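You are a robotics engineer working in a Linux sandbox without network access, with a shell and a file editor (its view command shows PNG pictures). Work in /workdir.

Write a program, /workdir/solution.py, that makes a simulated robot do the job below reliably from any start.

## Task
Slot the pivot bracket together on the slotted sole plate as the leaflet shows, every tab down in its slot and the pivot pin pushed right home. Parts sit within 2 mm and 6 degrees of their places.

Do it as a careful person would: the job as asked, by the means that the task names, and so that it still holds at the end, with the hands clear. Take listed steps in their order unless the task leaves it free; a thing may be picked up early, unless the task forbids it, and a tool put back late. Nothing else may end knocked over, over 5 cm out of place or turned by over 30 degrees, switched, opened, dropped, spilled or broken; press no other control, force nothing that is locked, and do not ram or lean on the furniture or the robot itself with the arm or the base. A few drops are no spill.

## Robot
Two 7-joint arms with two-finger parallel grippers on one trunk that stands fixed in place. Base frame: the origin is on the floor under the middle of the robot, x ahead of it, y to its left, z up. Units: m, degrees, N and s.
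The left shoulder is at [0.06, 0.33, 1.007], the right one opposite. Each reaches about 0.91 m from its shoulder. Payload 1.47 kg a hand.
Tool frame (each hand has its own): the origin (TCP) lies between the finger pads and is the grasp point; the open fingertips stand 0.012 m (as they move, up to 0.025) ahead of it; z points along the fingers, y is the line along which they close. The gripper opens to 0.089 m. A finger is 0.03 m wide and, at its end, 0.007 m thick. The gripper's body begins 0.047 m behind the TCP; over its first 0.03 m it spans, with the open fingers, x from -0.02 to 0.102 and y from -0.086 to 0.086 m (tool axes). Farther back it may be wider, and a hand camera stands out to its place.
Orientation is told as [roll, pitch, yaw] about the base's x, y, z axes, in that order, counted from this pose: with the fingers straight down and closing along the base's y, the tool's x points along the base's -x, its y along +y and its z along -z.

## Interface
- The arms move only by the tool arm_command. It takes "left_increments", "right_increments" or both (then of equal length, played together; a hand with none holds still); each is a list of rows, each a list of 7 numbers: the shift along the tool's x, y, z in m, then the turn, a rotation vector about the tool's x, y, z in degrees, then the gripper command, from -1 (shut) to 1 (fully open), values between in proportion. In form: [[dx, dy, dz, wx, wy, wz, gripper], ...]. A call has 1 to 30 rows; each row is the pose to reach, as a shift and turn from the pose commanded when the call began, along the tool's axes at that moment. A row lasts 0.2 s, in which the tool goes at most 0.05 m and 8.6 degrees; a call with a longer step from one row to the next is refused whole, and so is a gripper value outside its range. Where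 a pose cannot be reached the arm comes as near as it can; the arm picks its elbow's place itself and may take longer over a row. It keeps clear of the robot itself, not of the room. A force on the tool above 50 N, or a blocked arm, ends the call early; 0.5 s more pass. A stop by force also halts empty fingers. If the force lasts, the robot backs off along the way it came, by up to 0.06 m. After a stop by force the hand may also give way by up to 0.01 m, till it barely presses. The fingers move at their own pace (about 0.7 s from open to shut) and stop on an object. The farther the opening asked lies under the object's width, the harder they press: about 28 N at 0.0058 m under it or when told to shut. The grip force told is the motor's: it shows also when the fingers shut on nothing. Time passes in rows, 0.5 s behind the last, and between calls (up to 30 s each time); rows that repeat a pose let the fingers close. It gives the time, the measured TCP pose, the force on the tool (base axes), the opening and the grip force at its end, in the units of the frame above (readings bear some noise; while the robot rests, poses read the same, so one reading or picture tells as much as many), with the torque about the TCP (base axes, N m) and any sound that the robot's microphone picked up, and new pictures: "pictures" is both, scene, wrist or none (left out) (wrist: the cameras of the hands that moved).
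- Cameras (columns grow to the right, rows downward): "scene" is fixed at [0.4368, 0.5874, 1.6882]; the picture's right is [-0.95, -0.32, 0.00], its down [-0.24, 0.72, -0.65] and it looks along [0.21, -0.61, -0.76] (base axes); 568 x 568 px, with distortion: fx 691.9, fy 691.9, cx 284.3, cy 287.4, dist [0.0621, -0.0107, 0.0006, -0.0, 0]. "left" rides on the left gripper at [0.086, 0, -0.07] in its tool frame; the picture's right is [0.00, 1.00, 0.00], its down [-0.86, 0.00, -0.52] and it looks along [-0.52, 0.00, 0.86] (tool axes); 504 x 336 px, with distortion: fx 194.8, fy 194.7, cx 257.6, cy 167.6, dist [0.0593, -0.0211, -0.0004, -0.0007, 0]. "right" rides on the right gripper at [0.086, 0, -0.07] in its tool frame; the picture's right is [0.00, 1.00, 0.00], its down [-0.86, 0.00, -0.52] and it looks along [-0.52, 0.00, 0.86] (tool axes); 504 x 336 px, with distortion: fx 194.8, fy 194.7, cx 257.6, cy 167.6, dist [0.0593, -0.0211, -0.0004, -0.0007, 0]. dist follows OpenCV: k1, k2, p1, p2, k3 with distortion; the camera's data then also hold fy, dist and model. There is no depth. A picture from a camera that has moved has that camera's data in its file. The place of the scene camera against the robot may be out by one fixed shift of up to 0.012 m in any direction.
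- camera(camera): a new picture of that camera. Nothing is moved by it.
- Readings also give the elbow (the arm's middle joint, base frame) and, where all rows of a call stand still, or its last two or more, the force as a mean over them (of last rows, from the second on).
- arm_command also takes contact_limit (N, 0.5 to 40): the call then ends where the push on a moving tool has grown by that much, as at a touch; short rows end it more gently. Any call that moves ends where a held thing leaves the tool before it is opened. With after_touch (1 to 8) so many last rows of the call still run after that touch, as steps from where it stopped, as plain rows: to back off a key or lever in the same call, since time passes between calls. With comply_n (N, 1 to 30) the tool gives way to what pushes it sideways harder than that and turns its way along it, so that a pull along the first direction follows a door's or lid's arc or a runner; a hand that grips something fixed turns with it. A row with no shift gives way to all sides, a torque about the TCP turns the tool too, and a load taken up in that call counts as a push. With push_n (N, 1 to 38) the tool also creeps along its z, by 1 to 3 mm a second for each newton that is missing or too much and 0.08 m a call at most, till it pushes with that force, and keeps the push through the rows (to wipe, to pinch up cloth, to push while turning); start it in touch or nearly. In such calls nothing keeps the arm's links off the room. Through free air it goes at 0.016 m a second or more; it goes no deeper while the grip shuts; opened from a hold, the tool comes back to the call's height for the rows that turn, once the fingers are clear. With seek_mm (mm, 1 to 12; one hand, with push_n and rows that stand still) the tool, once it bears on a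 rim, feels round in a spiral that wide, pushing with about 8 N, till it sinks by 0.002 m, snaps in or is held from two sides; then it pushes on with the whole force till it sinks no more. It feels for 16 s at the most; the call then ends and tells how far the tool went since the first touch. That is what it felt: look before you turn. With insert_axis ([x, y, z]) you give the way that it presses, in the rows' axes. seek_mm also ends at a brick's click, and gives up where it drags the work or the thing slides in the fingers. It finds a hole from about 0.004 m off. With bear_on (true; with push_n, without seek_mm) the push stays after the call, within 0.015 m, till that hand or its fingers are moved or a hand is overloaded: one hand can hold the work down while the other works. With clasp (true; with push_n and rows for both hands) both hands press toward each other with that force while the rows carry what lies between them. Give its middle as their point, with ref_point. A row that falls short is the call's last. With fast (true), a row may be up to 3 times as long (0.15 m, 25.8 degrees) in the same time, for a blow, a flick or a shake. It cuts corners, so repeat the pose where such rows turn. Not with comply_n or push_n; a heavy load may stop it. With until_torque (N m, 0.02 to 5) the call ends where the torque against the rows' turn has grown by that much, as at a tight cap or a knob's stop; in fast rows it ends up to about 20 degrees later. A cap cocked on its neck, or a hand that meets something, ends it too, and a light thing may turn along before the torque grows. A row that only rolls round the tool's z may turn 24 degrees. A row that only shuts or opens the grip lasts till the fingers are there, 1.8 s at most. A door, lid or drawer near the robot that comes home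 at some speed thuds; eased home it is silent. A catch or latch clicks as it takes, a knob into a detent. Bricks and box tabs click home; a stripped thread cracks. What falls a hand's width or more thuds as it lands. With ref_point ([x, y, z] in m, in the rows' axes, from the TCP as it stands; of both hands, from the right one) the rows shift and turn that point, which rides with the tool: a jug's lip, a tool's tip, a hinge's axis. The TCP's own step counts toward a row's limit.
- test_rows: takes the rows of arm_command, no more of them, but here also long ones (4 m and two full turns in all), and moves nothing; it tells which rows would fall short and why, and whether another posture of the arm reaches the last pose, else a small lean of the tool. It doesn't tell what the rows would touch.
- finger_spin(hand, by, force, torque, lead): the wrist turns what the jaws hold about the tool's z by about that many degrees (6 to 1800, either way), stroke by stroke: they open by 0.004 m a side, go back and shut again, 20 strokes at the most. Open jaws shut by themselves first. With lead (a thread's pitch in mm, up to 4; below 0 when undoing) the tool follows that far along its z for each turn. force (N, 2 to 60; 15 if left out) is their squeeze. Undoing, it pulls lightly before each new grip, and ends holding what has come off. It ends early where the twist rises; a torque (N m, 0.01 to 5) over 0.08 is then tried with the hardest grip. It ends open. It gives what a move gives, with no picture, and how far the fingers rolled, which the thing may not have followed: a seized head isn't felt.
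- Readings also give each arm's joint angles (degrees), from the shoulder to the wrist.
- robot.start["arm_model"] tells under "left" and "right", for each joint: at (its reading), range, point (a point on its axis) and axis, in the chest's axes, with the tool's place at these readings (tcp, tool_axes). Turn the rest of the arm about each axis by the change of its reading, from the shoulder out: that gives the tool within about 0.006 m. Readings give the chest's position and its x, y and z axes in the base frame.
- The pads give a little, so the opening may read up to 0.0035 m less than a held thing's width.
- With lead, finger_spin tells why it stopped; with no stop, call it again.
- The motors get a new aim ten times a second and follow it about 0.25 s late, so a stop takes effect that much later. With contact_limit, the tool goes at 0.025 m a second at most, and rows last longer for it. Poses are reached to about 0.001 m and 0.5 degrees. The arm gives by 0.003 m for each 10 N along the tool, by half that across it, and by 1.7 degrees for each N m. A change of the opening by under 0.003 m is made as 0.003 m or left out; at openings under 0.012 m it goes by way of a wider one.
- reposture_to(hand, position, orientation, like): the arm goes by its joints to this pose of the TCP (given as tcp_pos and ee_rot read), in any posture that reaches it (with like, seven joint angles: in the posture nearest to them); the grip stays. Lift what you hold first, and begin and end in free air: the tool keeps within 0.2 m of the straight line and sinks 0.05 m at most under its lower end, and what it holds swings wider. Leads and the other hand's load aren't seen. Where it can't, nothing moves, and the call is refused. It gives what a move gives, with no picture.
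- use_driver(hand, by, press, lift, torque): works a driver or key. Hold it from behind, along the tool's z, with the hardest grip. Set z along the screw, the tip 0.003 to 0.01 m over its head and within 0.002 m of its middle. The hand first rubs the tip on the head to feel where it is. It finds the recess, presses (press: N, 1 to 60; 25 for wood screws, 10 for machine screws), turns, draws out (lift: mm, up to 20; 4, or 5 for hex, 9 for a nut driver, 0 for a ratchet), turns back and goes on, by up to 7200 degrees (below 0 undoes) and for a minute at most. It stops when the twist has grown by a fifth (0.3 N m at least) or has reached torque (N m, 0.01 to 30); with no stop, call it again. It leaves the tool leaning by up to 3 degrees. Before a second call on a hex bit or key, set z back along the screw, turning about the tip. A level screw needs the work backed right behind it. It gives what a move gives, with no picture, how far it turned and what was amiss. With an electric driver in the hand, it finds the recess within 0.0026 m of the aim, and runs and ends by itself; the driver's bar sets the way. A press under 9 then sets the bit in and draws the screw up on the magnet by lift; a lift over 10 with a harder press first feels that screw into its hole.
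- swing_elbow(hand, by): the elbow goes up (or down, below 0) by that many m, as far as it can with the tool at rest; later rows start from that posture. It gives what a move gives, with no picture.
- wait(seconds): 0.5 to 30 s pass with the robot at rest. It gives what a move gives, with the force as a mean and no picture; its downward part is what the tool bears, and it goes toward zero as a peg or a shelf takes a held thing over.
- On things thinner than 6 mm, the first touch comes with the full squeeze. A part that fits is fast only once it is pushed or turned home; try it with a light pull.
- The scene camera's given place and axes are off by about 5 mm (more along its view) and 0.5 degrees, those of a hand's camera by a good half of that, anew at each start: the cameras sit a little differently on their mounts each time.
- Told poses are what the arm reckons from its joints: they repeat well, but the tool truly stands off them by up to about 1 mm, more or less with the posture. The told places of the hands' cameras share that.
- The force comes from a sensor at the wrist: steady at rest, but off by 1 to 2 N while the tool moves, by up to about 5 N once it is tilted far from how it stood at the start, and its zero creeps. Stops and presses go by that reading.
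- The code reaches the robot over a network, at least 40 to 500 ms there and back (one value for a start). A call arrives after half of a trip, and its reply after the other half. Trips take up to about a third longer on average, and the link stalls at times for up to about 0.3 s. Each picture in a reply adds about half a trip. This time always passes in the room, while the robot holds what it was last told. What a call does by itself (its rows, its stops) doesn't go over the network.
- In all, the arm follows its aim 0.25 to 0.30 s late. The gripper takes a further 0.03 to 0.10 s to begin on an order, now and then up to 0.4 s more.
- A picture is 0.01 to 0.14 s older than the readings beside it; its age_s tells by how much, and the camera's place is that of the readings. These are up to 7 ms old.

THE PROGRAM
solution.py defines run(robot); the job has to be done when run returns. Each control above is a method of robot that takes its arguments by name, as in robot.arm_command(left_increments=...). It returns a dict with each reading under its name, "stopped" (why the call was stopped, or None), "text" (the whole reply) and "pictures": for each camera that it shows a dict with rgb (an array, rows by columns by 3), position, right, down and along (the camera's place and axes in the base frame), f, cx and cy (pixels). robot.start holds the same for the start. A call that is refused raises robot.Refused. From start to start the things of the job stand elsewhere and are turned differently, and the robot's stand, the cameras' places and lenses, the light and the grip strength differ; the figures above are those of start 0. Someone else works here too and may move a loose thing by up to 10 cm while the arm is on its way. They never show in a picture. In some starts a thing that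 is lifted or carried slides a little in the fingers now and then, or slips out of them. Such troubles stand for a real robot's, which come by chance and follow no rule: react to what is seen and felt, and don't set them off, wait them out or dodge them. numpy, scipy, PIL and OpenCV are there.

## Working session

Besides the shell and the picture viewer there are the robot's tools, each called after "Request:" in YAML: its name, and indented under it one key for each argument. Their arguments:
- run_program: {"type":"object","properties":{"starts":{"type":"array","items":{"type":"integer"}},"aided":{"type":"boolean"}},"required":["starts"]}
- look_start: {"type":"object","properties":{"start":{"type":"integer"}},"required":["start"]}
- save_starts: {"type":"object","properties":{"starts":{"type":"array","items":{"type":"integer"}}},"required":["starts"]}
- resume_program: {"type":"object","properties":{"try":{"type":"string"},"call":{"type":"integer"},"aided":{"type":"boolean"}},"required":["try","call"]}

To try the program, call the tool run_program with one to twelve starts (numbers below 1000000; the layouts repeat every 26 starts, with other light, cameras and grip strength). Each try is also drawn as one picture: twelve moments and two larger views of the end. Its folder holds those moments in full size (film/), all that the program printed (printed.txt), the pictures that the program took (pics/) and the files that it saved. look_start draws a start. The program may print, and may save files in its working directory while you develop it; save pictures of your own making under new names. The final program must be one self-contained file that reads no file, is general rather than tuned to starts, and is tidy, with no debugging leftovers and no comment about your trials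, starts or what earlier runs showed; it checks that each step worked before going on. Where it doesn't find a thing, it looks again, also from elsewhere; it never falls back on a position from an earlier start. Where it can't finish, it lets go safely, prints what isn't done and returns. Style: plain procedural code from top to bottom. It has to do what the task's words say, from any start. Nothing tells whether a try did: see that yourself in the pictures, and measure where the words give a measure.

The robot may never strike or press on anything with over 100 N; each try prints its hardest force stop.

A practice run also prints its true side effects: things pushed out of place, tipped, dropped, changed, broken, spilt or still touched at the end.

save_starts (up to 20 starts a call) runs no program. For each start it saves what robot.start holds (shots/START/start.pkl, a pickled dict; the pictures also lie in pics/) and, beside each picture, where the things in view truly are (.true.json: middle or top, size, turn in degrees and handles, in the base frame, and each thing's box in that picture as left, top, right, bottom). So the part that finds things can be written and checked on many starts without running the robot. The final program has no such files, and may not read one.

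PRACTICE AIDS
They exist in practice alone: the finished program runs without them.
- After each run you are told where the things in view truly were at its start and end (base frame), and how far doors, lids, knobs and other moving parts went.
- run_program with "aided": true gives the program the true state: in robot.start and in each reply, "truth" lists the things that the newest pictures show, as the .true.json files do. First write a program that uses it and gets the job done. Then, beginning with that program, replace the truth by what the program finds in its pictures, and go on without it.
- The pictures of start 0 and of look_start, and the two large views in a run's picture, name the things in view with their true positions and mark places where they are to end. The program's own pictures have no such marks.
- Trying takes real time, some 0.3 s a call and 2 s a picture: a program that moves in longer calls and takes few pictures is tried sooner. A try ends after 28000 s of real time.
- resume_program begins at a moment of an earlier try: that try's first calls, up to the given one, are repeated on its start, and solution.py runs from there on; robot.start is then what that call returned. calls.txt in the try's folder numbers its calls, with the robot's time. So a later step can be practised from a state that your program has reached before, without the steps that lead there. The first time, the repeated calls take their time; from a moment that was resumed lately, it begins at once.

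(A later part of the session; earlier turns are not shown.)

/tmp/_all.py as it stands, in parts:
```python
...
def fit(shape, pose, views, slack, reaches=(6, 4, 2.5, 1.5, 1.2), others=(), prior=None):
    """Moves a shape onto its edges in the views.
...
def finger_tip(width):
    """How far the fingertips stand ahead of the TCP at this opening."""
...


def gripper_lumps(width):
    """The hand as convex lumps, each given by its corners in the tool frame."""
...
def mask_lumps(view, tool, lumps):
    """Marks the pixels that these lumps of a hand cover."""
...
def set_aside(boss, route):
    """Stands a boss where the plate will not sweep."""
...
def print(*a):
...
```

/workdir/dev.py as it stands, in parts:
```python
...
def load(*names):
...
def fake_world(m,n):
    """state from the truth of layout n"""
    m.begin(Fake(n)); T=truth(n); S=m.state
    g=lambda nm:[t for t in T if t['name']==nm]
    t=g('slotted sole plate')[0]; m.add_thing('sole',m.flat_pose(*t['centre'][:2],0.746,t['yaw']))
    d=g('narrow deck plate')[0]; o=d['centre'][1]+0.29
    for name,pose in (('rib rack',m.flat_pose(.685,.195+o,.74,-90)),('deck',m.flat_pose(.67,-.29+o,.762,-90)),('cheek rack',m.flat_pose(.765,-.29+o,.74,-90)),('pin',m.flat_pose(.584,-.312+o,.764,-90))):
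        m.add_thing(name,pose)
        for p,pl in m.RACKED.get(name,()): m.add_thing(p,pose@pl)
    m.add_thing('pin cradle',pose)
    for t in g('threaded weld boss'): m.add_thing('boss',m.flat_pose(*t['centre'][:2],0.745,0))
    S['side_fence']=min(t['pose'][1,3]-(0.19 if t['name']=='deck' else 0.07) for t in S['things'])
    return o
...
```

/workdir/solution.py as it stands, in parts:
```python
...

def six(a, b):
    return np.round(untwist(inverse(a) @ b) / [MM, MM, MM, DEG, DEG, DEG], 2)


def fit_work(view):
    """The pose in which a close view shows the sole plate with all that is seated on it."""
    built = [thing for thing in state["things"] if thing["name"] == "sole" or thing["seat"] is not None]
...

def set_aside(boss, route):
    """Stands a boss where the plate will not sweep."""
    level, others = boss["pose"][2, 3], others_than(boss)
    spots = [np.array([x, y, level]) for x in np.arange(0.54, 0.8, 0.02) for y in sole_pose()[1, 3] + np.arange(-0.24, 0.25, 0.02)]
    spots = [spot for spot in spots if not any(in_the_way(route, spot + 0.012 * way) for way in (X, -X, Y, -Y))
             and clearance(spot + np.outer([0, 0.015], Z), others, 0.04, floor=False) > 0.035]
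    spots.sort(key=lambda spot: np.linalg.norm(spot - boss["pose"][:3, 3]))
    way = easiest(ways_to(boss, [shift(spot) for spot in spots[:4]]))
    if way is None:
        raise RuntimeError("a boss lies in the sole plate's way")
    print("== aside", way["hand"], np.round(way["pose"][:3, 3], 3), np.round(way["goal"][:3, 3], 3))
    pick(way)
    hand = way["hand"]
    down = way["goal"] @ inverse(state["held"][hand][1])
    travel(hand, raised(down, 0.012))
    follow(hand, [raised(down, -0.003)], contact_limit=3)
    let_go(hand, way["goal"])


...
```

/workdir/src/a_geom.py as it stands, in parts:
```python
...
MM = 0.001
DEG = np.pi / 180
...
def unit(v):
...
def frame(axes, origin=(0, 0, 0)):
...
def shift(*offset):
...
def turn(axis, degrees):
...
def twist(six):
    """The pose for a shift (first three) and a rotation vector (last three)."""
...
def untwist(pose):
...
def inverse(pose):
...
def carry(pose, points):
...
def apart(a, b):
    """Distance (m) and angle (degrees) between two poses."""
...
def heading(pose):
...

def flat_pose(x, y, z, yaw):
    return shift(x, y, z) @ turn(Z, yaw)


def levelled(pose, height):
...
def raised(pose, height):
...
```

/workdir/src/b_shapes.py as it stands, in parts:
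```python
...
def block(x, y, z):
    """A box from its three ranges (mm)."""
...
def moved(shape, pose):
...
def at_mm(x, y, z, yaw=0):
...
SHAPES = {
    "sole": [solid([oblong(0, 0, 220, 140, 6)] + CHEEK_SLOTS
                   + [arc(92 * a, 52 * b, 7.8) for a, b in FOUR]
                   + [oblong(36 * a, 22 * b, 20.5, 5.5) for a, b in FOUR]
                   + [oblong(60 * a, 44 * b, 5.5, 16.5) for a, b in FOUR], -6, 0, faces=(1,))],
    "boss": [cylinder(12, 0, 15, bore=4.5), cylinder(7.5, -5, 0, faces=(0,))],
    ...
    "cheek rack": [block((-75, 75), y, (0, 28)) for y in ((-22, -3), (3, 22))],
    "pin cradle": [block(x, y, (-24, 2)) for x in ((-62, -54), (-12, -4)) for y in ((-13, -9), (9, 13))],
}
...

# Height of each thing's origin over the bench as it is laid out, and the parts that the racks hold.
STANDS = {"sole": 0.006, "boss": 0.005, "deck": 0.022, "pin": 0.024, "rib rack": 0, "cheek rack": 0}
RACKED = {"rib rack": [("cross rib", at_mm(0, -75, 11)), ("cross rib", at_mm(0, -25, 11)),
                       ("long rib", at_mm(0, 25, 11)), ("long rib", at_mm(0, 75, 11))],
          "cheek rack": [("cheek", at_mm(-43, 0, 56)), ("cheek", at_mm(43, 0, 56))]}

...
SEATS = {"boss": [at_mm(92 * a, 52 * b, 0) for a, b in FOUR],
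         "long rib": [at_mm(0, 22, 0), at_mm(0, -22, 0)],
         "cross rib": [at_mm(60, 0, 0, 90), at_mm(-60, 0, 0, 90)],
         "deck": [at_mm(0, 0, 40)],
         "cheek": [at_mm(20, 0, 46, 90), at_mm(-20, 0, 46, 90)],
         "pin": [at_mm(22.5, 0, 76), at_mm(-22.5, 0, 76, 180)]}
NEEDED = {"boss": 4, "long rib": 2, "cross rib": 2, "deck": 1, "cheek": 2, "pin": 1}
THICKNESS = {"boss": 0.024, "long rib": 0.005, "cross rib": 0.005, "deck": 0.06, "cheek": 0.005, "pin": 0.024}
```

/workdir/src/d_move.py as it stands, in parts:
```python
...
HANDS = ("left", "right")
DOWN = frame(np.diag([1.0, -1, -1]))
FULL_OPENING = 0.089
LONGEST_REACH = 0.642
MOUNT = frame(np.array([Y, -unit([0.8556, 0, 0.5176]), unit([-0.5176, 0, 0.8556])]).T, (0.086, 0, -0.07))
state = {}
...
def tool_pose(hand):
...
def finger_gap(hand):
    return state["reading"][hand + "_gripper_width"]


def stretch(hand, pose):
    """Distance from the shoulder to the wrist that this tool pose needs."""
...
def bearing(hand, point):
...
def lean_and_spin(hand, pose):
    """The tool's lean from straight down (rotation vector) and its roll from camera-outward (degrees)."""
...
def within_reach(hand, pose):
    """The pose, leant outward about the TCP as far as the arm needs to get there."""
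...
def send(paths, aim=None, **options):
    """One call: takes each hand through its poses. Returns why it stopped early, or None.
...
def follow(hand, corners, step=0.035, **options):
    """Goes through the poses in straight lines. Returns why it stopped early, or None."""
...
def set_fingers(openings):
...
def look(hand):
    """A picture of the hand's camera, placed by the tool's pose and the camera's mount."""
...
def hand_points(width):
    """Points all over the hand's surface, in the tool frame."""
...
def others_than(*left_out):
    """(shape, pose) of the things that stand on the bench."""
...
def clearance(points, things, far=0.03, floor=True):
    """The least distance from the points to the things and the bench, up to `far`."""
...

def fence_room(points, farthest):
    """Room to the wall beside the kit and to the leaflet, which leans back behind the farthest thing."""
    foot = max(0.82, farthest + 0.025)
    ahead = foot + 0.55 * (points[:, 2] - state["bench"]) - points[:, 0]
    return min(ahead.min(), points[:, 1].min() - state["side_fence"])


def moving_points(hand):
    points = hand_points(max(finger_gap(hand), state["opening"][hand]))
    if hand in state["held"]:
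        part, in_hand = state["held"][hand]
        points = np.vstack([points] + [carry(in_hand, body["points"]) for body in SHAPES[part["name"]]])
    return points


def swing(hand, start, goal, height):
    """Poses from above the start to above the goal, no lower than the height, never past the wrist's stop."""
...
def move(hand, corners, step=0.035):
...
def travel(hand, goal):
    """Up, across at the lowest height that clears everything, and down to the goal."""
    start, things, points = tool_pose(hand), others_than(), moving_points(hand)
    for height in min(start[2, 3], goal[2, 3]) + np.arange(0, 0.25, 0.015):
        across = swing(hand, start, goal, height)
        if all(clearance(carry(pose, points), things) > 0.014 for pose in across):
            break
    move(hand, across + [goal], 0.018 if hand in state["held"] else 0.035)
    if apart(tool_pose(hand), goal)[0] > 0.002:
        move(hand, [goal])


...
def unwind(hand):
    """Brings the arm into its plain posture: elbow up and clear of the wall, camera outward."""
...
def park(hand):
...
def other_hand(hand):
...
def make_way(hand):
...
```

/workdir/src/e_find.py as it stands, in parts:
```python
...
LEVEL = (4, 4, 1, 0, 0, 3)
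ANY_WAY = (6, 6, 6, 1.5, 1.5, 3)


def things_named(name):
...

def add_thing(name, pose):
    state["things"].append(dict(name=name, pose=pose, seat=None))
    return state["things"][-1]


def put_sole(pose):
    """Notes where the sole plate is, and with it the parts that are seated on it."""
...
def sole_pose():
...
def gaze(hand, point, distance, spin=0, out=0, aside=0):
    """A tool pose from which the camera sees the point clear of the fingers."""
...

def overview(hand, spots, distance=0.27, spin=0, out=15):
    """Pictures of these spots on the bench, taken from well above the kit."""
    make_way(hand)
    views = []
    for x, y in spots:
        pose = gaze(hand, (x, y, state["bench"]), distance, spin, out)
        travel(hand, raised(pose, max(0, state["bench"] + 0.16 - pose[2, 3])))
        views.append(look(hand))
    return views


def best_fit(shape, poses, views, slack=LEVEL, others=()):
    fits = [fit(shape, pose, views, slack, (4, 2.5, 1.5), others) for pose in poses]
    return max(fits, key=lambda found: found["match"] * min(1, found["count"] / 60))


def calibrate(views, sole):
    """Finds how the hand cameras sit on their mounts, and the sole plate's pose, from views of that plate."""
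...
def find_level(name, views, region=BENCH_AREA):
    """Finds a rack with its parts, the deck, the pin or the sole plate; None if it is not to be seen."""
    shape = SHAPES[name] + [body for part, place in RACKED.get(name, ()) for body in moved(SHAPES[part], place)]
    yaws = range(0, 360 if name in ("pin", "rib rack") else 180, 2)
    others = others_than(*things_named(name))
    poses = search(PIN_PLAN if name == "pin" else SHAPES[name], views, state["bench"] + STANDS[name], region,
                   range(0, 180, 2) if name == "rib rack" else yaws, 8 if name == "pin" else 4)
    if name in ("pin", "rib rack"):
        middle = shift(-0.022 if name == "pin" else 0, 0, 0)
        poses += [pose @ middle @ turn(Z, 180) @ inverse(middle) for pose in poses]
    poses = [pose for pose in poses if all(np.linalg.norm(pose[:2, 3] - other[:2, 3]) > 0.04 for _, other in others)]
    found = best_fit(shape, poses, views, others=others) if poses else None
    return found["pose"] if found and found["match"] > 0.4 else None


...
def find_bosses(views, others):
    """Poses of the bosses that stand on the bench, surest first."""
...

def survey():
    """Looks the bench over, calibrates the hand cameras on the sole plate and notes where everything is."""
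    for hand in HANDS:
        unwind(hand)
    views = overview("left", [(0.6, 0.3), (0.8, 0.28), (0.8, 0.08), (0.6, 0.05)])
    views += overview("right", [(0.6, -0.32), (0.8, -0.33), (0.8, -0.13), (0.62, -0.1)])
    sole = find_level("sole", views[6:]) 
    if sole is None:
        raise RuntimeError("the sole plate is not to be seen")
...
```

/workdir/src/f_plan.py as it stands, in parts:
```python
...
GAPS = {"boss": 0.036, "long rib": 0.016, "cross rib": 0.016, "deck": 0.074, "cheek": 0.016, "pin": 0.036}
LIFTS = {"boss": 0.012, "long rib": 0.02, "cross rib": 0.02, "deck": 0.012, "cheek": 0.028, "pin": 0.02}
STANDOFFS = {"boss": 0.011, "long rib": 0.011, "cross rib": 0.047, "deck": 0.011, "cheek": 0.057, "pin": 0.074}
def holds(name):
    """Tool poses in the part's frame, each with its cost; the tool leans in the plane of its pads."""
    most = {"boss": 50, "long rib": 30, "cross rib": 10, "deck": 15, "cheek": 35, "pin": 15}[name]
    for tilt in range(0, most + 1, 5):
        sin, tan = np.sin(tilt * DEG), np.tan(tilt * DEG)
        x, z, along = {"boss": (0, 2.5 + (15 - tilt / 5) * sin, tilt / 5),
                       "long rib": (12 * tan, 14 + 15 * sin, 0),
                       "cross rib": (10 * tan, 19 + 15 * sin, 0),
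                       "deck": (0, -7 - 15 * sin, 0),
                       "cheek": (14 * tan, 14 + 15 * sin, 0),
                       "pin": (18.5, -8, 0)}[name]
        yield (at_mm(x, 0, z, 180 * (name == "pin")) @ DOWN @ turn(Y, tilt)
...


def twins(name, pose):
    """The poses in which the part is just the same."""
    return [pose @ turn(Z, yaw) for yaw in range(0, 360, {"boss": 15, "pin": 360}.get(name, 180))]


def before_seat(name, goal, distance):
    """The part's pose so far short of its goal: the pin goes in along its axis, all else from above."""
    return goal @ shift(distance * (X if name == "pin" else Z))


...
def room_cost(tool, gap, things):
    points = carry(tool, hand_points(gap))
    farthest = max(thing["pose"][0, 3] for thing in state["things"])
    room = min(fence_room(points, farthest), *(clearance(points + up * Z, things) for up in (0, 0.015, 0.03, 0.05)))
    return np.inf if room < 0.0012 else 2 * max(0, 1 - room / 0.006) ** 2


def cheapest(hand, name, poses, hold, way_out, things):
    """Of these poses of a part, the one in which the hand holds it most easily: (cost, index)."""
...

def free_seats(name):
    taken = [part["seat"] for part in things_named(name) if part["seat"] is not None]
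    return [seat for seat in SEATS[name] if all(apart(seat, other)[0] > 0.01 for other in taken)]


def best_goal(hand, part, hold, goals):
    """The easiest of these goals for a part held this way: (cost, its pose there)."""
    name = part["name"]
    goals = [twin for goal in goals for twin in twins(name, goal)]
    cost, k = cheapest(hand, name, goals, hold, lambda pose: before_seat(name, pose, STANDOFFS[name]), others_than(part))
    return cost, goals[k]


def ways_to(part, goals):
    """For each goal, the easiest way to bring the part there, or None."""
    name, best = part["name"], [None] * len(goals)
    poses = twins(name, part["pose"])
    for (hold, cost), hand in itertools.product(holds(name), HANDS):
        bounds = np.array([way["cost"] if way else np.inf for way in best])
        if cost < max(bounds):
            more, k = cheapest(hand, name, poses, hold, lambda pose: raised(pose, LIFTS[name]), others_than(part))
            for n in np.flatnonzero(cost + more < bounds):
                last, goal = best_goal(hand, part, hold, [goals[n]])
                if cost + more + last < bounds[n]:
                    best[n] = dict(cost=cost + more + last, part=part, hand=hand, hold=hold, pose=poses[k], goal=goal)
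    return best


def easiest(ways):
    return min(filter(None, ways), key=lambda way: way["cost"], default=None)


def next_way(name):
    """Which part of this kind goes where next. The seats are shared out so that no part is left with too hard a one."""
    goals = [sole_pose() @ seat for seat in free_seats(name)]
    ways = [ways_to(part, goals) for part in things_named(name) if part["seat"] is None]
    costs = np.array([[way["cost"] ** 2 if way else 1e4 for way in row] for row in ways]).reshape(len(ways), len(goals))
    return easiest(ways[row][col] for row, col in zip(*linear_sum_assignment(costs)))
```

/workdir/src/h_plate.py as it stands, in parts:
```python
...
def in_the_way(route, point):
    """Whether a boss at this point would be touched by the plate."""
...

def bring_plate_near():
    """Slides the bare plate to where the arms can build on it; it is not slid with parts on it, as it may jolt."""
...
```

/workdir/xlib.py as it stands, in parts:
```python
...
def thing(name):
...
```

View /workdir/v/a.png

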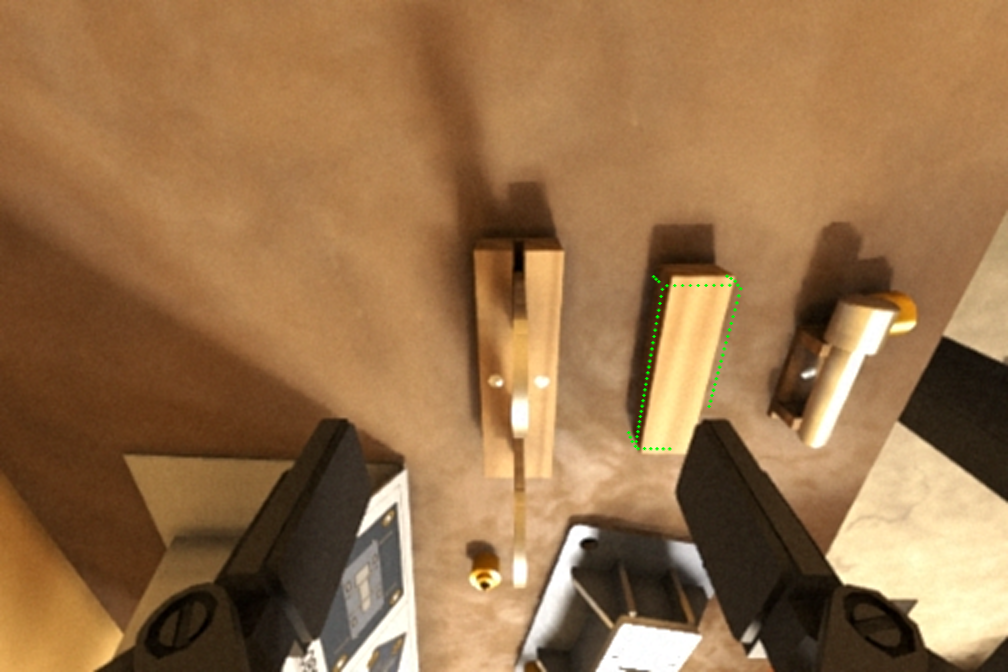

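```bash
cd /workdir; python3 - <<'E'
s=open('src/a_geom.py').read()
s=s.replace('''def flat_pose(''','''def tilt_of(pose):
    return np.arccos(np.clip(pose[2, 2], -1, 1)) / DEG


def flat_pose(''')
open('src/a_geom.py','w').write(s)

s=open('src/b_shapes.py').read()
s=s.replace('''    "pin cradle":''','''    "deck stand": [block((-60, 60), (-17, 17), (-22, 0))],
    "pin cradle":''')
s+='''
# A boss comes to rest upright, on the edges of spigot and flange, on its side or upside down.
BOSS_TILTS = np.array([0, 42, 90, 180])
BOSS_MIDDLE = np.array([0, 0, 0.0075])


def outline(name):
    return np.vstack([body["points"] for body in SHAPES[name]])


def resting_boss(spot, yaw, tilt):
    """The pose of a boss that rests on this spot with its top tilted toward the yaw."""
    pose = turn(Z, yaw) @ turn(Y, tilt) @ shift(-BOSS_MIDDLE)
    return shift(spot - carry(pose, outline("boss"))[:, 2].min() * Z) @ pose
'''
open('src/b_shapes.py','w').write(s)

s=open('src/d_move.py').read()
s=s.replace('''def fence_room(points, farthest):
    """Room to the wall beside the kit and to the leaflet, which leans back behind the farthest thing."""
    foot = max(0.82, farthest + 0.025)
    ahead = foot + 0.55''','''def fence_room(points):
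    """Room to the wall beside the kit and to the leaflet, which leans back behind the farthest thing."""
    foot = max([0.82] + [thing["pose"][0, 3] + 0.025 for thing in state["things"]])
    ahead = foot + 0.55''')
s=s.replace('''np.vstack([points] + [carry(in_hand, body["points"]) for body in SHAPES[part["name"]]])''','''np.vstack([points, carry(in_hand, outline(part["name"]))])''')
s=s.replace('''    start, things, points = tool_pose(hand), others_than(), moving_points(hand)
    for height in''','''    start, things, points = tool_pose(hand), others_than(), moving_points(hand)
    for height in''')
s=s.replace('''    move(hand, across + [goal], 0.018 if hand in state["held"] else 0.035)
    if apart(tool_pose(hand), goal)[0] > 0.002:
        move(hand, [goal])
''','''    move(hand, across + [goal])
    if apart(tool_pose(hand), goal)[0] > 0.002:
        move(hand, [goal])


def carrying_legs(hand, start, goal):
    """Two level stretches of tool poses that take the held part from over the start to over the goal.

    The way is kept low and off the bosses, so that a part that slips does not fall far or on them.
    """
    part, in_hand = state["held"][hand]
    things, points, body = others_than(), moving_points(hand), outline(part["name"])
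    bosses = np.array([pose[:2, 3] for shape, pose in things if shape is SHAPES["boss"]] + [(0, 0)])
    margin = 0.005 if part["name"] == "boss" else 0.009
    first, last = start @ in_hand, goal @ in_hand
    yaw = np.diff([bearing(hand, tool[:3, 3]) + lean_and_spin(hand, tool)[1] for tool in (start, goal)])[0]
    tip = untwist(turn(Z, -yaw) @ frame(last[:3, :3] @ first[:3, :3].T))
    a, b = first[:3, 3] * [1, 1, 0], last[:3, 3] * [1, 1, 0]
    ways = []
    for share, aside in [(0.5, 0), *itertools.product((0.15, 0.5, 0.85), (0.025, -0.025, 0.05, -0.05, 0.08, -0.08, 0.12, -0.12))]:
        via = a + share * (b - a) + aside * unit(np.cross(Z, b - a))
        legs, length = [], 0
        for begin, end, since, until in ((a, via, 0, share), (via, b, share, 1)):
            distance = np.linalg.norm(end - begin)
            count = int(max(distance / 0.008, (until - since) * np.hypot(yaw, np.linalg.norm(tip) / DEG) / 3)) + 2
            legs.append([shift(point) @ turn(Z, yaw * done) @ twist(tip * done) @ frame(first[:3, :3])
                         for point, done in zip(np.linspace(begin, end, count), np.linspace(since, until, count))])
            gaps = [np.linalg.norm(carry(pose, body[::5])[:, None, :2] - bosses, axis=2).min() for pose in legs[-1]]
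            length += distance * (1 + 4 * np.mean(np.array(gaps) < 0.024))
        ways += [((length + 0.03) * (rise + 0.025), max(first[2, 3], last[2, 3]) + rise, legs) for rise in np.arange(0, 0.13, 0.006)]
    for _, height, legs in sorted(ways, key=lambda way: way[0]):
        legs = [[raised(pose, height) @ inverse(in_hand) for pose in leg] for leg in legs]
        tools = legs[0] + legs[1]
        if all(stretch(hand, tool) < LONGEST_REACH + 0.003 and clearance(carry(tool, points), things, 0.012) > margin
               for first_of in (0, 2, 1, 3) for tool in tools[first_of::4]):
            return legs
    return [swing(hand, start, goal, max(start[2, 3], goal[2, 3]) + 0.08)]


def carry_to(hand, goal, lift):
    """Lifts the held part by so much at least and brings the tool to the goal."""
    start = raised(tool_pose(hand), lift)
    legs = carrying_legs(hand, start, goal)
    print("   carry rise %.0f end %.0f len %.0f of %.0f" % ((legs[0][0][2, 3] - start[2, 3]) / MM, (legs[-1][-1][2, 3] - goal[2, 3]) / MM,
          sum(apart(l[0], l[-1])[0] for l in legs) / MM, apart(start, goal)[0] / MM), len(legs))
    move(hand, [start, legs[0][0]], step=0.01)
    for leg in legs:
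        move(hand, leg[2:-1:2] + leg[-1:], step=0.018)
    if apart(tool_pose(hand), goal)[0] > 0.002:
        move(hand, [goal], step=0.012)
''')
open('src/d_move.py','w').write(s)

s=open('src/e_find.py').read()
s=s.replace('ANY_WAY = (6, 6, 6, 1.5, 1.5, 3)\n','ANY_WAY = (4, 4, 4, 8, 8, 8)\n')
s=s.replace('''def add_thing(''','''def loose(name):
    return [part for part in things_named(name) if part["seat"] is None]


def forget(thing):
    state["things"] = [other for other in state["things"] if other is not thing]


def add_thing(''')
a=s.index('def overview('); b=s.index('def best_fit(')
s=s[:a]+'''def look_from(hand, pose):
    """A picture from this pose, or from above it where it is not well over all that may stand on the bench."""
    travel(hand, within_reach(hand, raised(pose, max(0, state["bench"] + 0.16 - pose[2, 3]))))
    return look(hand)


def overview(spin=0):
    """Pictures of the whole bench."""
    views = []
    for hand, spots in (("left", [(0.6, 0.3), (0.8, 0.28), (0.8, 0.08), (0.6, 0.05)]),
                        ("right", [(0.6, -0.32), (0.8, -0.33), (0.8, -0.13), (0.62, -0.1)])):
        make_way(hand)
        state["opening"][hand] = FULL_OPENING
        views += [look_from(hand, gaze(hand, (x, y, state["bench"]), 0.27, spin, 15 + abs(spin) / 3)) for x, y in spots]
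    return views


def close_views(point):
    """Three pictures of a spot from near by and from different sides."""
    hand = "left" if point[1] > 0 else "right"
    make_way(hand)
    state["opening"][hand] = FULL_OPENING
    things, points, views = others_than(), hand_points(FULL_OPENING), []
    for out, aside in ((0, 0), (35, 30), (35, -30), (50, 0), (20, 0)):
        pose = gaze(hand, point, 0.17, 0, out, aside)
        while clearance(carry(pose, points), things) < 0.025:
            pose = within_reach(hand, raised(pose, 0.01))
        if len(views) < 3 and fence_room(carry(pose, points)) > 0.02:
            travel(hand, pose)
            views.append(look(hand))
    return views


'''+s[b:]
a=s.index('def survey(')
s=s[:a]+'''def free_seats(name):
    taken = [part["seat"] for part in things_named(name) if part["seat"] is not None]
    return [seat for seat in SEATS[name] if all(apart(seat, other)[0] > 0.01 for other in taken)]


def note_pose(part, pose):
    """Notes where a part was seen, and whether that is in one of its seats."""
    part.update(pose=pose, seat=None)
    for seat in free_seats(part["name"]):
        for twin in twins(part["name"], seat):
            distance, angle = apart(sole_pose() @ twin, pose)
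            if distance < 0.0025 and angle < 9:
                part.update(pose=sole_pose() @ twin, seat=twin)


def inspect_boss(point):
    """Looks closely at a boss that has fallen or been moved, and notes how it lies."""
    views, others = close_views(point), others_than()
    plate = sole_pose()[2, 3]
    on_plate = np.all(np.abs(carry(inverse(sole_pose()), point)[:2]) < (0.12, 0.08))
    floors = np.array([state["bench"], plate] if on_plate else [state["bench"]])
    starts = [resting_boss(np.r_[point[:2], floor], yaw, tilt)
              for floor in floors for tilt in BOSS_TILTS for yaw in range(0, 360, 30 if tilt % 180 else 360)]
    found = best_fit(SHAPES["boss"], starts, views, ANY_WAY, others, (6, 4, 2.5, 1.5, 1.2))
    pose = found["pose"]
    print("  inspect", np.round(pose[:3, 3], 3), round(tilt_of(pose)), round(found["match"], 2), found["count"])
    if found["match"] < 0.45:
        return
    tilt = min(BOSS_TILTS, key=lambda usual: abs(usual - tilt_of(pose)))
    tilt = tilt if abs(tilt - tilt_of(pose)) < 9 else tilt_of(pose)
    yaw, middle = np.arctan2(pose[1, 2], pose[0, 2]) / DEG, carry(pose, BOSS_MIDDLE)
    lowest = middle[2] - carry(resting_boss(np.zeros(3), 0, tilt), BOSS_MIDDLE)[2]
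    floor = floors[np.abs(floors - lowest).argmin()]
    pose = resting_boss(np.r_[middle[:2], floor if abs(floor - lowest) < 0.003 else lowest], yaw, tilt)
    if all(apart(pose, boss["pose"])[0] > 0.012 for boss in things_named("boss")):
        note_pose(add_thing("boss", pose), pose)


def survey():
    """Looks the bench over, calibrates the hand cameras on the sole plate and notes where everything is."""
    for hand in HANDS:
        unwind(hand)
    views = overview()
    sole = find_level("sole", views)
    if sole is None:
        raise RuntimeError("the sole plate is not to be seen")
    for hand in HANDS[::-1]:
        make_way(hand)
        views += [look_from(hand, gaze(hand, sole[:3, 3], 0.22, *way))
                  for way in ((-85, 10, -15), (-30, 35, 15), (30, 0, -20), (85, 10, 15))]
    sole = calibrate(views, sole)
    if sole is None:
        raise RuntimeError("the cameras could not be set up on the sole plate")
    state["bench"] = sole[2, 3] - STANDS["sole"]
    add_thing("sole", sole)
    for name in ("rib rack", "deck", "cheek rack", "pin"):
        pose = find_level(name, views)
        if pose is None:
            raise RuntimeError("the %s is not to be seen" % name)
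        pose = levelled(pose, state["bench"] + STANDS[name])
        add_thing(name, pose)
        for other, place in WITH_IT[name]:
            add_thing(other, pose @ place)
    for pose in find_bosses(views, others_than())[:4]:
        add_thing("boss", levelled(pose, state["bench"] + STANDS["boss"]))
    state["side_fence"] = min(thing["pose"][1, 3] - (0.19 if thing["name"] == "deck" else 0.07) for thing in state["things"])


def still_there(thing, views):
    """Whether the views show the thing where it was, or too little of it to tell."""
    found = fit(SHAPES[thing["name"]], thing["pose"], views, (2, 2, 2, 1, 1, 1), (3, 2, 1.5), others_than(thing))
    print("   still", thing["name"], round(found["match"], 2), found["count"], six(thing["pose"], found["pose"]))
    return found["count"] < 60 or found["match"] > 0.45 and apart(thing["pose"], found["pose"])[0] < 0.003


def review(spin=0):
    """Looks the bench over again after something has moved, and notes where the things are now."""
    views = overview(spin)
    sole = things_named("sole")[0]
    found = fit(SHAPES["sole"], sole["pose"], views, (10, 10, 0.3, 0, 0, 5), (9, 6, 4, 2.5, 1.5), others_than(sole))
    pose = found["pose"] if found["match"] > 0.4 else find_level("sole", views)
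    if pose is None:
        raise RuntimeError("the sole plate is not to be seen")
    put_sole(levelled(min(twins("sole", pose), key=lambda twin: apart(twin, sole["pose"])[1]), sole["pose"][2, 3]))
    for part in [thing for thing in state["things"] if thing["name"] in NEEDED and not still_there(thing, views)]:
        forget(part)
    for pose in find_bosses(views, [other for other in others_than() if other[0] is not SHAPES["boss"]]):
        bosses = things_named("boss")
        if len(bosses) < NEEDED["boss"] and all(apart(pose, boss["pose"])[0] > 0.015 for boss in bosses):
            inspect_boss(carry(pose, BOSS_MIDDLE))
'''
s=s.replace('''def best_fit(shape, poses, views, slack=LEVEL, others=()):
    fits = [fit(shape, pose, views, slack, (4, 2.5, 1.5), others) for pose in poses]''','''def best_fit(shape, poses, views, slack=LEVEL, others=(), reaches=(4, 2.5, 1.5)):
    fits = [fit(shape, pose, views, slack, reaches, others) for pose in poses]''')
s=s.replace('''for part, place in RACKED.get(name, ()) for body''','''for part, place in WITH_IT.get(name, ()) if part in NEEDED for body''')
open('src/e_find.py','w').write(s)

s=open('src/b_shapes.py').read()
s=s.replace('''and the parts that the racks hold.''','''and what belongs with it there.''')
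s=s.replace('''RACKED = {"rib rack": [("cross rib", at_mm(0, -75, 11)), ("cross rib", at_mm(0, -25, 11)),
                       ("long rib", at_mm(0, 25, 11)), ("long rib", at_mm(0, 75, 11))],
          "cheek rack": [("cheek", at_mm(-43, 0, 56)), ("cheek", at_mm(43, 0, 56))]}''','''WITH_IT = {"rib rack": [("cross rib", at_mm(0, -75, 11)), ("cross rib", at_mm(0, -25, 11)),
                        ("long rib", at_mm(0, 25, 11)), ("long rib", at_mm(0, 75, 11))],
           "cheek rack": [("cheek", at_mm(-43, 0, 56)), ("cheek", at_mm(43, 0, 56))],
           "deck": [("deck stand", at_mm(0, 0, 0))], "pin": [("pin cradle", at_mm(0, 0, 0))]}''')
s=s.replace('''def resting_boss(''','''def twins(name, pose):
    """The poses in which the part is just the same."""
    return [pose @ turn(Z, yaw) for yaw in range(0, 360, {"boss": 15, "pin": 360}.get(name, 180))]


def resting_boss(''')
open('src/b_shapes.py','w').write(s)

s=open('src/f_plan.py').read()
a=s.index('def twins('); b=s.index('def before_seat(')
s=s[:a]+s[b:]
a=s.index('def free_seats('); b=s.index('def best_goal(')
s=s[:a]+s[b:]
s=s.replace('''    farthest = max(thing["pose"][0, 3] for thing in state["things"])
    room = min(fence_room(points, farthest),''','''    room = min(fence_room(points),''')
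s=s.replace('for part in things_named(name) if part["seat"] is None]','for part in loose(name)]')
s=s.replace('"deck": (0, -7 - 15 * sin, 0),','"deck": (0, -12 - 5 * sin, 0),').replace('"pin": (18.5, -8, 0)}','"pin": (18.5, -14, 0)}')
s=s.rstrip('\n')+'''


def free_spots(boss, allowed=lambda spot: True):
    """The nearest spots on the bench with room to set the boss down and to take it again."""
    others = others_than(boss)
    spots = [np.array([x, y, state["bench"]]) for x in np.arange(0.55, 0.76, 0.02)
             for y in sole_pose()[1, 3] + np.arange(-0.26, 0.27, 0.02)]
    spots.sort(key=lambda spot: np.linalg.norm(spot - boss["pose"][:3, 3]) + 0.5 * spot[0])
    return list(itertools.islice((spot for spot in spots if allowed(spot) and spot[1] > state["side_fence"] + 0.12
                                  and clearance(spot + np.outer([0.005, 0.02], Z), others, 0.04, floor=False) > 0.035), 4))


def standing_way(boss):
    """The easiest way to stand a fallen boss on the bench or else to lay it so that this can be done next, or None."""
    tilt, others, spots = tilt_of(boss["pose"]), others_than(boss), free_spots(boss)
    poses = twins("boss", boss["pose"]) if tilt > 179 else [boss["pose"]]
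    for new_tilt in (0, 90):
        best = None
        for lean, flip, hand in itertools.product(sorted(range(-55, 56, 5), key=abs), (0, 180), HANDS):
            leans = np.array([lean, lean - tilt + new_tilt])
            heights = np.array([carry(resting_boss(np.zeros(3), 0, either), BOSS_MIDDLE)[2] for either in (tilt, new_tilt)])
            depth = min(0.007, *((heights - 0.0018 - 0.015 * np.abs(np.sin(leans * DEG))) / np.cos(leans * DEG)))
            cost = np.square(leans / 40).sum()
            if np.abs(leans).max() > 55 or depth < -0.003 or best and cost > best["cost"]:
                continue
            hold = (shift(BOSS_MIDDLE) @ turn(Y, lean - tilt) @ turn(Z, flip) @ DOWN
                    @ shift(0, 0, depth - finger_tip(THICKNESS["boss"])))
            more, k = cheapest(hand, "boss", poses, hold, lambda pose: raised(pose, LIFTS["boss"]), others)
            if more < np.inf and spots:
                goals = [resting_boss(spot, bearing(hand, spot) + yaw, new_tilt) for spot in spots
                         for yaw in (range(90, 271, 15) if new_tilt else range(0, 360, 15))]
                last, n = cheapest(hand, "boss", goals, hold, lambda pose: raised(pose, LIFTS["boss"]), others)
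                if cost + more + last < (best["cost"] if best else np.inf):
                    best = dict(cost=cost + more + last, part=boss, hand=hand, hold=hold, pose=poses[k], goal=goals[n])
        if best:
            return best
    return None
'''
open('src/f_plan.py','w').write(s)
s=open('dev.py').read()
s=s.replace("m.RACKED.get(name,())","m.WITH_IT[name]").replace("    m.add_thing('pin cradle',pose)\n","")
open('dev.py','w').write(s)
E
cat > src/g_handle.py <<'E'


# ---------------------------------------------------------------- picking up and putting in

UNITS = np.array([MM, MM, MM, DEG, DEG, DEG])
STIFFNESS = np.array([4, 4, 4, 0.8, 0.8, 0.8])         # of the arm, in N per mm and N m per degree
BEARABLE = np.array([3.5, 3.5, 3.5, 0.3, 0.3, 0.3])    # N and N m that do not yet shift the sole plate
# The quick and the slow sweep that find a part's slots: which of its six freedoms, and by how many mm or degrees.
SWEEPS = {"boss": ((0, 1.3), (1, 1.3)), "long rib": ((1, 1), (5, 0.6)), "cross rib": ((1, 1), (5, 0.7)),
          "deck": ((1, 1), (5, 0.6)), "cheek": ((3, 1.3), (5, 1.2)), "pin": ((0, 1.5), (1, 1.5))}


def held_pose(hand):
    return tool_pose(hand) @ state["held"][hand][1]


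def squared(in_hand):
    """A part's pose in the tool frame once the pads have centred and squared it."""
    x, y = unit(in_hand[:3, 0] * [1, 0, 1]), np.sign(in_hand[1, 1]) * Y
    return frame(np.array([x, y, np.cross(x, y)]).T, in_hand[:3, 3] * [1, 0, 1])


def take(way):
    """Goes over the part, makes sure that it is still there, and grips it."""
    part, hand, hold = way["part"], way["hand"], way["hold"]
    name, pose = part["name"], way["pose"]
    print("   == " + name, hand, np.round(pose[:3, 3], 3), "tilt", round(180 - tilt_of(hold)), "to", np.round(way["goal"][:3, 3], 3))
    make_way(hand)
    state["opening"][hand] = FULL_OPENING
    if hand == "right":
        park(hand)
    travel(hand, within_reach(hand, raised(pose @ hold, 0.05)))
    level = frame(turn(Z, heading(pose) if tilt_of(pose) < 1 else 0)[:3, :3], pose[:3, 3])
    found = fit(moved(SHAPES[name], inverse(level) @ pose), level, [look(hand)], (3, 3, 0.7, 0, 0, 0 if name == "boss" else 2),
                (4, 2.5, 1.5, 1.2), others_than(part))
    print("   part fit", name, round(found["match"], 2), found["count"], six(level, found["pose"]))
    state["doubtful"] = part
    if found["match"] < 0.5:
        raise RuntimeError("the %s is not where it was" % name)
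    part["pose"] = levelled(found["pose"], level[2, 3]) @ inverse(level) @ pose
    grasp = part["pose"] @ hold
    state["opening"][hand] = GAPS[name]
    move(hand, [raised(grasp, 0.035)] * 2)
    if follow(hand, [grasp], contact_limit=6):
        raise RuntimeError("the fingers met something on their way to the " + name)
    set_fingers({hand: 0})
    if abs(finger_gap(hand) - THICKNESS[name]) > 0.002:
        raise RuntimeError("the fingers missed the " + name)
    state["held"][hand] = (part, squared(inverse(tool_pose(hand)) @ part["pose"]))


def let_go(hand):
    part, _ = state["held"].pop(hand)
    set_fingers({hand: GAPS[part["name"]]})
    move(hand, [within_reach(hand, raised(tool_pose(hand), 0.045))], step=0.015)


def wrench_on(hand):
    return np.array([state["reading"][hand + "_force"], state["reading"][hand + "_torque"]])


def feel_in(hand, goal, way_out, tare, patience):
    """Works the held part to its goal in short steps, led by the force; whether it got there.

    Poses are kept as offsets from the goal, in mm and degrees, with z along the way out. While the
    part sinks it gives way to what touches it; where it bears on a rim it is swept to and fro.
    """
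    part, in_hand = state["held"][hand]
    out = way_out @ goal[:3, :3]
    lean = turn(Y, np.arctan2(out[0], out[2]) / DEG)
    goal, in_hand = goal @ lean, in_hand @ lean
    quick, slow = np.zeros((2, 6))
    (first, quick[first]), (second, slow[second]) = SWEEPS[part["name"]]
    unswept = (quick == 0) & (slow == 0) & (np.arange(6) < 2)
    aim = untwist(inverse(goal) @ tool_pose(hand) @ in_hand) / UNITS
    middle, level, stuck = np.zeros(6), np.inf, 0
    while True:
        now = untwist(inverse(goal) @ tool_pose(hand) @ in_hand) / UNITS
        force, torque = (wrench_on(hand) - tare) @ goal[:3, :3]
        push = np.r_[force, torque + np.cross(carry(inverse(goal), tool_pose(hand)[:3, 3]) - now[:3] * MM, force)]
        level, stuck = (now[2], 0) if now[2] < level - 0.4 else (level, stuck + 1)
        print("      feel", stuck, np.round(now, 1), np.round(push[:3], 1), np.round(push[3:], 2))
        deep = now[2] < 2.2
        home = deep and stuck > 0 and push[2] > 4.5
        over = home or stuck > patience or now[2] < -6
        wanted, limit = middle, BEARABLE.copy()
        if over:
            limit[:] = 0
        elif stuck > 2 and not deep:
            size, phase = min(0.7 + stuck / 50, 1.8), 2 * np.pi * (stuck - 2)
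            wanted = middle + size * (quick * np.sin(phase / 13) + slow * np.sin(phase / 47))
        elif np.linalg.norm(force) > 1.3:
            limit[:2] = 0
            middle[unswept] = now[unswept]
        new = aim + np.clip(0.7 * (wanted - now), (push - limit) / STIFFNESS, (push + limit) / STIFFNESS)
        press = 0.5 if over else 7 if deep or stuck % 13 == 2 else 3.2
        new[2] = aim[2] + (push[2] - press) / 2.5 if stuck or over else now[2] - 3
        stopped = send({hand: [goal @ twist(new * UNITS) @ inverse(in_hand)]}, goal @ twist(aim * UNITS) @ inverse(in_hand))
        if stopped:
            raise RuntimeError("the %s could not be put in (%s)" % (part["name"], stopped.split(";")[0]))
        if over:
            return home
        aim = new


def set_down(hand, goal, lift):
    """Carries the held part to a place on the bench or in its rack and leaves it there."""
    part, in_hand = state["held"][hand]
    carry_to(hand, raised(goal, LIFTS[part["name"]]) @ inverse(in_hand), lift)
    feel_in(hand, goal, Z, wrench_on(hand), 20)
    part["pose"] = goal
    let_go(hand)


def fit_work(view):
    """The pose in which a close view shows the sole plate with all that is seated on it."""
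    built = [thing for thing in state["things"] if thing["name"] == "sole" or thing["seat"] is not None]
    shape = [body for thing in built for body in moved(SHAPES[thing["name"]], inverse(sole_pose()) @ thing["pose"])]
    others = others_than(*built) + [(SHAPES[part["name"]], held_pose(hand)) for hand, (part, _) in state["held"].items()]
    found = fit(shape, sole_pose(), [view], (6, 6, 1, 0.1, 0.1, 3), (5, 3, 2, 1.5, 1.2), others)
    print("   sole fit", round(found["match"], 2), found["count"], six(sole_pose(), found["pose"]))
    if found["match"] < 0.4:
        raise RuntimeError("the sole plate is not where it was")
    return found["pose"]


def side_view(hand):
    """A picture of the held part's face by the other hand's camera, or None where that hand has no room."""
    watcher, pose = other_hand(hand), held_pose(hand)
    face = pose[:3, 0 if state["held"][hand][0]["name"] == "boss" else 1]
    busy = cKDTree(carry(tool_pose(hand), moving_points(hand)))
    things, points = others_than(), hand_points(FULL_OPENING)
    options = []
    for distance, out, swing_by in itertools.product((0.24, 0.3), (70, 60, 50), (0, 20, -20, 40, -40)):
        tool = shift(pose[:3, 3]) @ turn(Z, swing_by) @ shift(-pose[:3, 3]) @ gaze(watcher, pose[:3, 3], distance, 0, out)
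        placed = carry(tool, points)
        if (stretch(watcher, tool) < LONGEST_REACH and clearance(placed, things) > 0.02
                and fence_room(placed) > 0.06 and busy.query(placed[::3])[0].min() > 0.06):
            sight = unit(pose[:3, 3] - (tool @ MOUNT)[:3, 3])
            options.append((min(abs(sight @ face), 0.55) - distance - abs(swing_by) / 400, tool))
    if not options:
        return None
    state["opening"][watcher] = FULL_OPENING
    travel(watcher, max(options, key=lambda option: option[0])[1])
    view = look(watcher)
    mask_lumps(view, tool_pose(hand), gripper_lumps(finger_gap(hand)))
    park(watcher)
    view["pose"] = sole_pose() @ inverse(fit_work(view)) @ view["pose"]
    return view


def measure_hold(hand):
    """Finds out from two sides how the part sits in the fingers, as it may have slid."""
    part, pose = state["held"][hand][0], held_pose(hand)
    views = [view for view in (side_view(hand), look(hand)) if view]
    starts = [pose @ shift(0, 0, -down) @ turn(Y, tilt) for down in (0, 0.005, 0.01) for tilt in (0, 6, -6)]
    found = best_fit(SHAPES[part["name"]], starts, views, (6, 0.5, 6, 0.2, 6, 0.3), others_than())
    print("  side fit", part["name"], len(views), round(found["match"], 2), found["count"], six(pose, found["pose"]))
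    if found["match"] > 0.4:
        state["held"][hand] = (part, inverse(tool_pose(hand)) @ found["pose"])


def put_in(hand, goal):
    """Carries the held part to its seat, feels it home, lets go and checks that it sits."""
    part, in_hand = state["held"][hand]
    name, seat = part["name"], inverse(sole_pose()) @ goal
    carry_to(hand, before_seat(name, goal, STANDOFFS[name]) @ inverse(in_hand), LIFTS[name])
    view, tare = look(hand), wrench_on(hand)
    held = fit(SHAPES[name], held_pose(hand), [view], (3, 1, 3, 0.2, 3, 0.3), (6, 4, 2.5, 1.5, 1.2))
    print("   held fit", name, round(held["match"], 2), held["count"], six(held_pose(hand), held["pose"]))
    seen = inverse(tool_pose(hand)) @ held["pose"]
    state["held"][hand] = (part, shift(0, seen[1, 3] - in_hand[1, 3], 0) @ in_hand)
    put_sole(levelled(fit_work(view), sole_pose()[2, 3]))
    goal = sole_pose() @ seat
    way_out = before_seat(name, goal, 1)[:3, 3] - goal[:3, 3]
    t0 = state["reading"]["t"]
    if not feel_in(hand, goal, way_out, tare, 18):
        measure_hold(hand)
        if not feel_in(hand, goal, way_out, tare, 70):
            move(hand, [shift(way_out * (STANDOFFS[name] - (held_pose(hand) - goal)[:3, 3] @ way_out)) @ tool_pose(hand)], 0.003)
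            raise RuntimeError("the %s would not go in" % name)
    print("   in", name, hand, "%.0f s" % (state["reading"]["t"] - t0), six(goal, held_pose(hand)))
    part.update(pose=goal, seat=seat)
    let_go(hand)
    slack = (4, 0.5, 0.5, 0.5, 2, 2) if name == "pin" else (0.5, 0.5, 4, 2, 2, 0.5)
    found = fit(SHAPES[name], goal, [look(hand)], slack, (5, 3, 2, 1.5, 1.2), others_than(part))
    print("   seat fit", name, round(found["match"], 2), found["count"], six(goal, found["pose"]))
    if found["match"] < 0.45 or (found["pose"] - goal)[:3, 3] @ way_out > 0.003:
        raise RuntimeError("the %s does not seem to sit right" % name)
E
python3 - <<'E'
s=open('/workdir/src/h_plate.py').read()
a=s.index('def bring_plate_near')
s=s[:a]+'''def set_aside(boss, route):
    """Stands a boss where the plate will not sweep."""
    spots = free_spots(boss, lambda spot: not any(in_the_way(route, spot + 0.012 * way) for way in (X, -X, Y, -Y)))
    way = easiest(ways_to(boss, [resting_boss(spot, 0, 0) for spot in spots]))
    if way is None:
        raise RuntimeError("a boss lies in the sole plate's way")
    take(way)
    set_down(way["hand"], way["goal"], LIFTS["boss"])


'''+s[a:]
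open('/workdir/src/h_plate.py','w').write(s)
s=open('/workdir/src/a_geom.py').read()
s=s.rstrip('\n')+'''


def six(a, b):
    return np.round(untwist(inverse(a) @ b) / [MM, MM, MM, DEG, DEG, DEG], 2)
'''
open('/workdir/src/a_geom.py','w').write(s)
E
cat > src/y_main.py <<'E'


# ---------------------------------------------------------------- the job

def still_to_do():
    """The names of the parts that are not seated yet, one for each part, in the leaflet's order."""
    return [name for name, count in NEEDED.items()
            for _ in range(count - sum(part["seat"] is not None for part in things_named(name)))]


def free_hands():
    """Puts back what is still held and lifts the fingers clear."""
    for hand in HANDS:
        if hand in state["held"]:
            part = state["held"][hand][0]
            if finger_gap(hand) > THICKNESS[part["name"]] / 2:
                set_down(hand, part["pose"], 0.002)
            else:
                del state["held"][hand]
        if tool_pose(hand)[2, 3] < state["bench"] + 0.13:
            if finger_gap(hand) > 0.002:
                set_fingers({hand: min(finger_gap(hand) + 0.008, FULL_OPENING)})
            move(hand, [within_reach(hand, raised(tool_pose(hand), 0.06))], step=0.015)


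def look_again():
    """Finds out how things stand after a mishap."""
    part = state.pop("doubtful", None)
    if part is not None and part["name"] == "boss":
        forget(part)
    for spin in (0, -45, 45):
        review(spin)
        missing = [name for name, count in NEEDED.items() if len(things_named(name)) < count]
        if not missing:
            return
    raise RuntimeError("a %s is not to be seen" % missing[0])


def next_step():
    fallen = [boss for boss in loose("boss") if tilt_of(boss["pose"]) > 1]
    if fallen:
        way = standing_way(fallen[0])
        if way is None:
            raise RuntimeError("a fallen boss is out of reach")
        take(way)
        set_down(way["hand"], way["goal"], LIFTS["boss"])
    elif not state.get("plate near"):
        bring_plate_near()
        state["plate near"] = True
    else:
        name = still_to_do()[0]
        way = next_way(name)
        if way is None:
            raise RuntimeError("a %s is out of reach" % name)
        take(way)
        put_in(way["hand"], way["goal"])
    state.pop("doubtful", None)


def build(mishaps=0):
    unsure = False
    while still_to_do() and mishaps < 4:
        try:
            if unsure:
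                free_hands()
                look_again()
                unsure = False
            next_step()
        except RuntimeError as trouble:
            print("TROUBLE", state["reading"]["t"], trouble)
            unsure, mishaps = True, mishaps + (4 if "to be seen" in str(trouble) else 2 if "reach" in str(trouble) else 1)
    free_hands()
    for hand in HANDS:
        park(hand)
    print("not done:", still_to_do())


def run(robot):
    begin(robot)
    survey()
    build()
E
sh build.sh; cat > t8.py <<'E'
from dev import *
import time
m=load()
# carry planner and righting planner timing on a fake world
fake_world(m,3); S=m.state
m.put_sole(m.flat_pose(.66,-.024,.746,89))
for b,p in zip(m.things_named('boss'),((.571,-.2),(.821,.052),(.54,.189),(.54,.129))): b['pose']=m.flat_pose(*p,.745,0)
import copy
for name,c in m.NEEDED.items():
    for _ in range(c):
        t=time.time(); w=m.next_way(name); t1=time.time()
        h=w['hand']; S['held'][h]=(w['part'],m.inverse(w['hold'])); S['opening'][h]=0; S['reading'][h+'_gripper_width']=m.THICKNESS[name]
        a=m.raised(w['pose'],m.LIFTS[name])@w['hold']; b=m.before_seat(name,w['goal'],m.STANDOFFS[name])@w['hold']
        L=m.carrying_legs(h,a,b); t2=time.time()
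        print(name,h,w['pose'][:2,3],w['goal'][:2,3],'cost %.1f tilt %d'%(w['cost'],180-m.tilt_of(w['hold'])),'rise %.0f/%.0f'%((L[0][0][2,3]-a[2,3])*1e3,(L[-1][-1][2,3]-b[2,3])*1e3),'via',L[0][-1][:2,3],len(L),'%.1f %.1f s'%(t1-t,t2-t1))
        S['held'].clear(); w['part'].update(pose=w['goal'],seat=m.inverse(m.sole_pose())@w['goal'])
fake_world(m,3); m.put_sole(m.flat_pose(.66,-.024,.746,89))
b=m.things_named('boss')[0]
for p in ((.556,-.16,.74),(.79,-.1,.74),(.66,0,.746)):
  for tilt in (42,90,180):
    out=[]
    for yaw in range(0,360,60 if tilt<180 else 360):
        b['pose']=m.resting_boss(np.array(p),yaw,tilt); t=time.time(); w=m.standing_way(b)
        out.append('--' if w is None else '%s%d:%.1f'%(w['hand'][0],m.tilt_of(w['goal']),w['cost']))
    print(p,tilt,out,'%.1f s'%(time.time()-t))
E
python3 t8.py
```

```text
Traceback (most recent call last):
  File "/workdir/t8.py", line 5, in <module>
    fake_world(m,3); S=m.state
    ~~~~~~~~~~^^^^^
  File "/workdir/dev.py", line 60, in fake_world
    m.begin(Fake(n)); T=truth(n); S=m.state
    ~~~~~~~^^^^^^^^^
  File "/tmp/_all.py", line 1541, in begin
    cam = robot.camera
          ^^^^^^^^^^^^
AttributeError: 'Fake' object has no attribute 'camera'
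```

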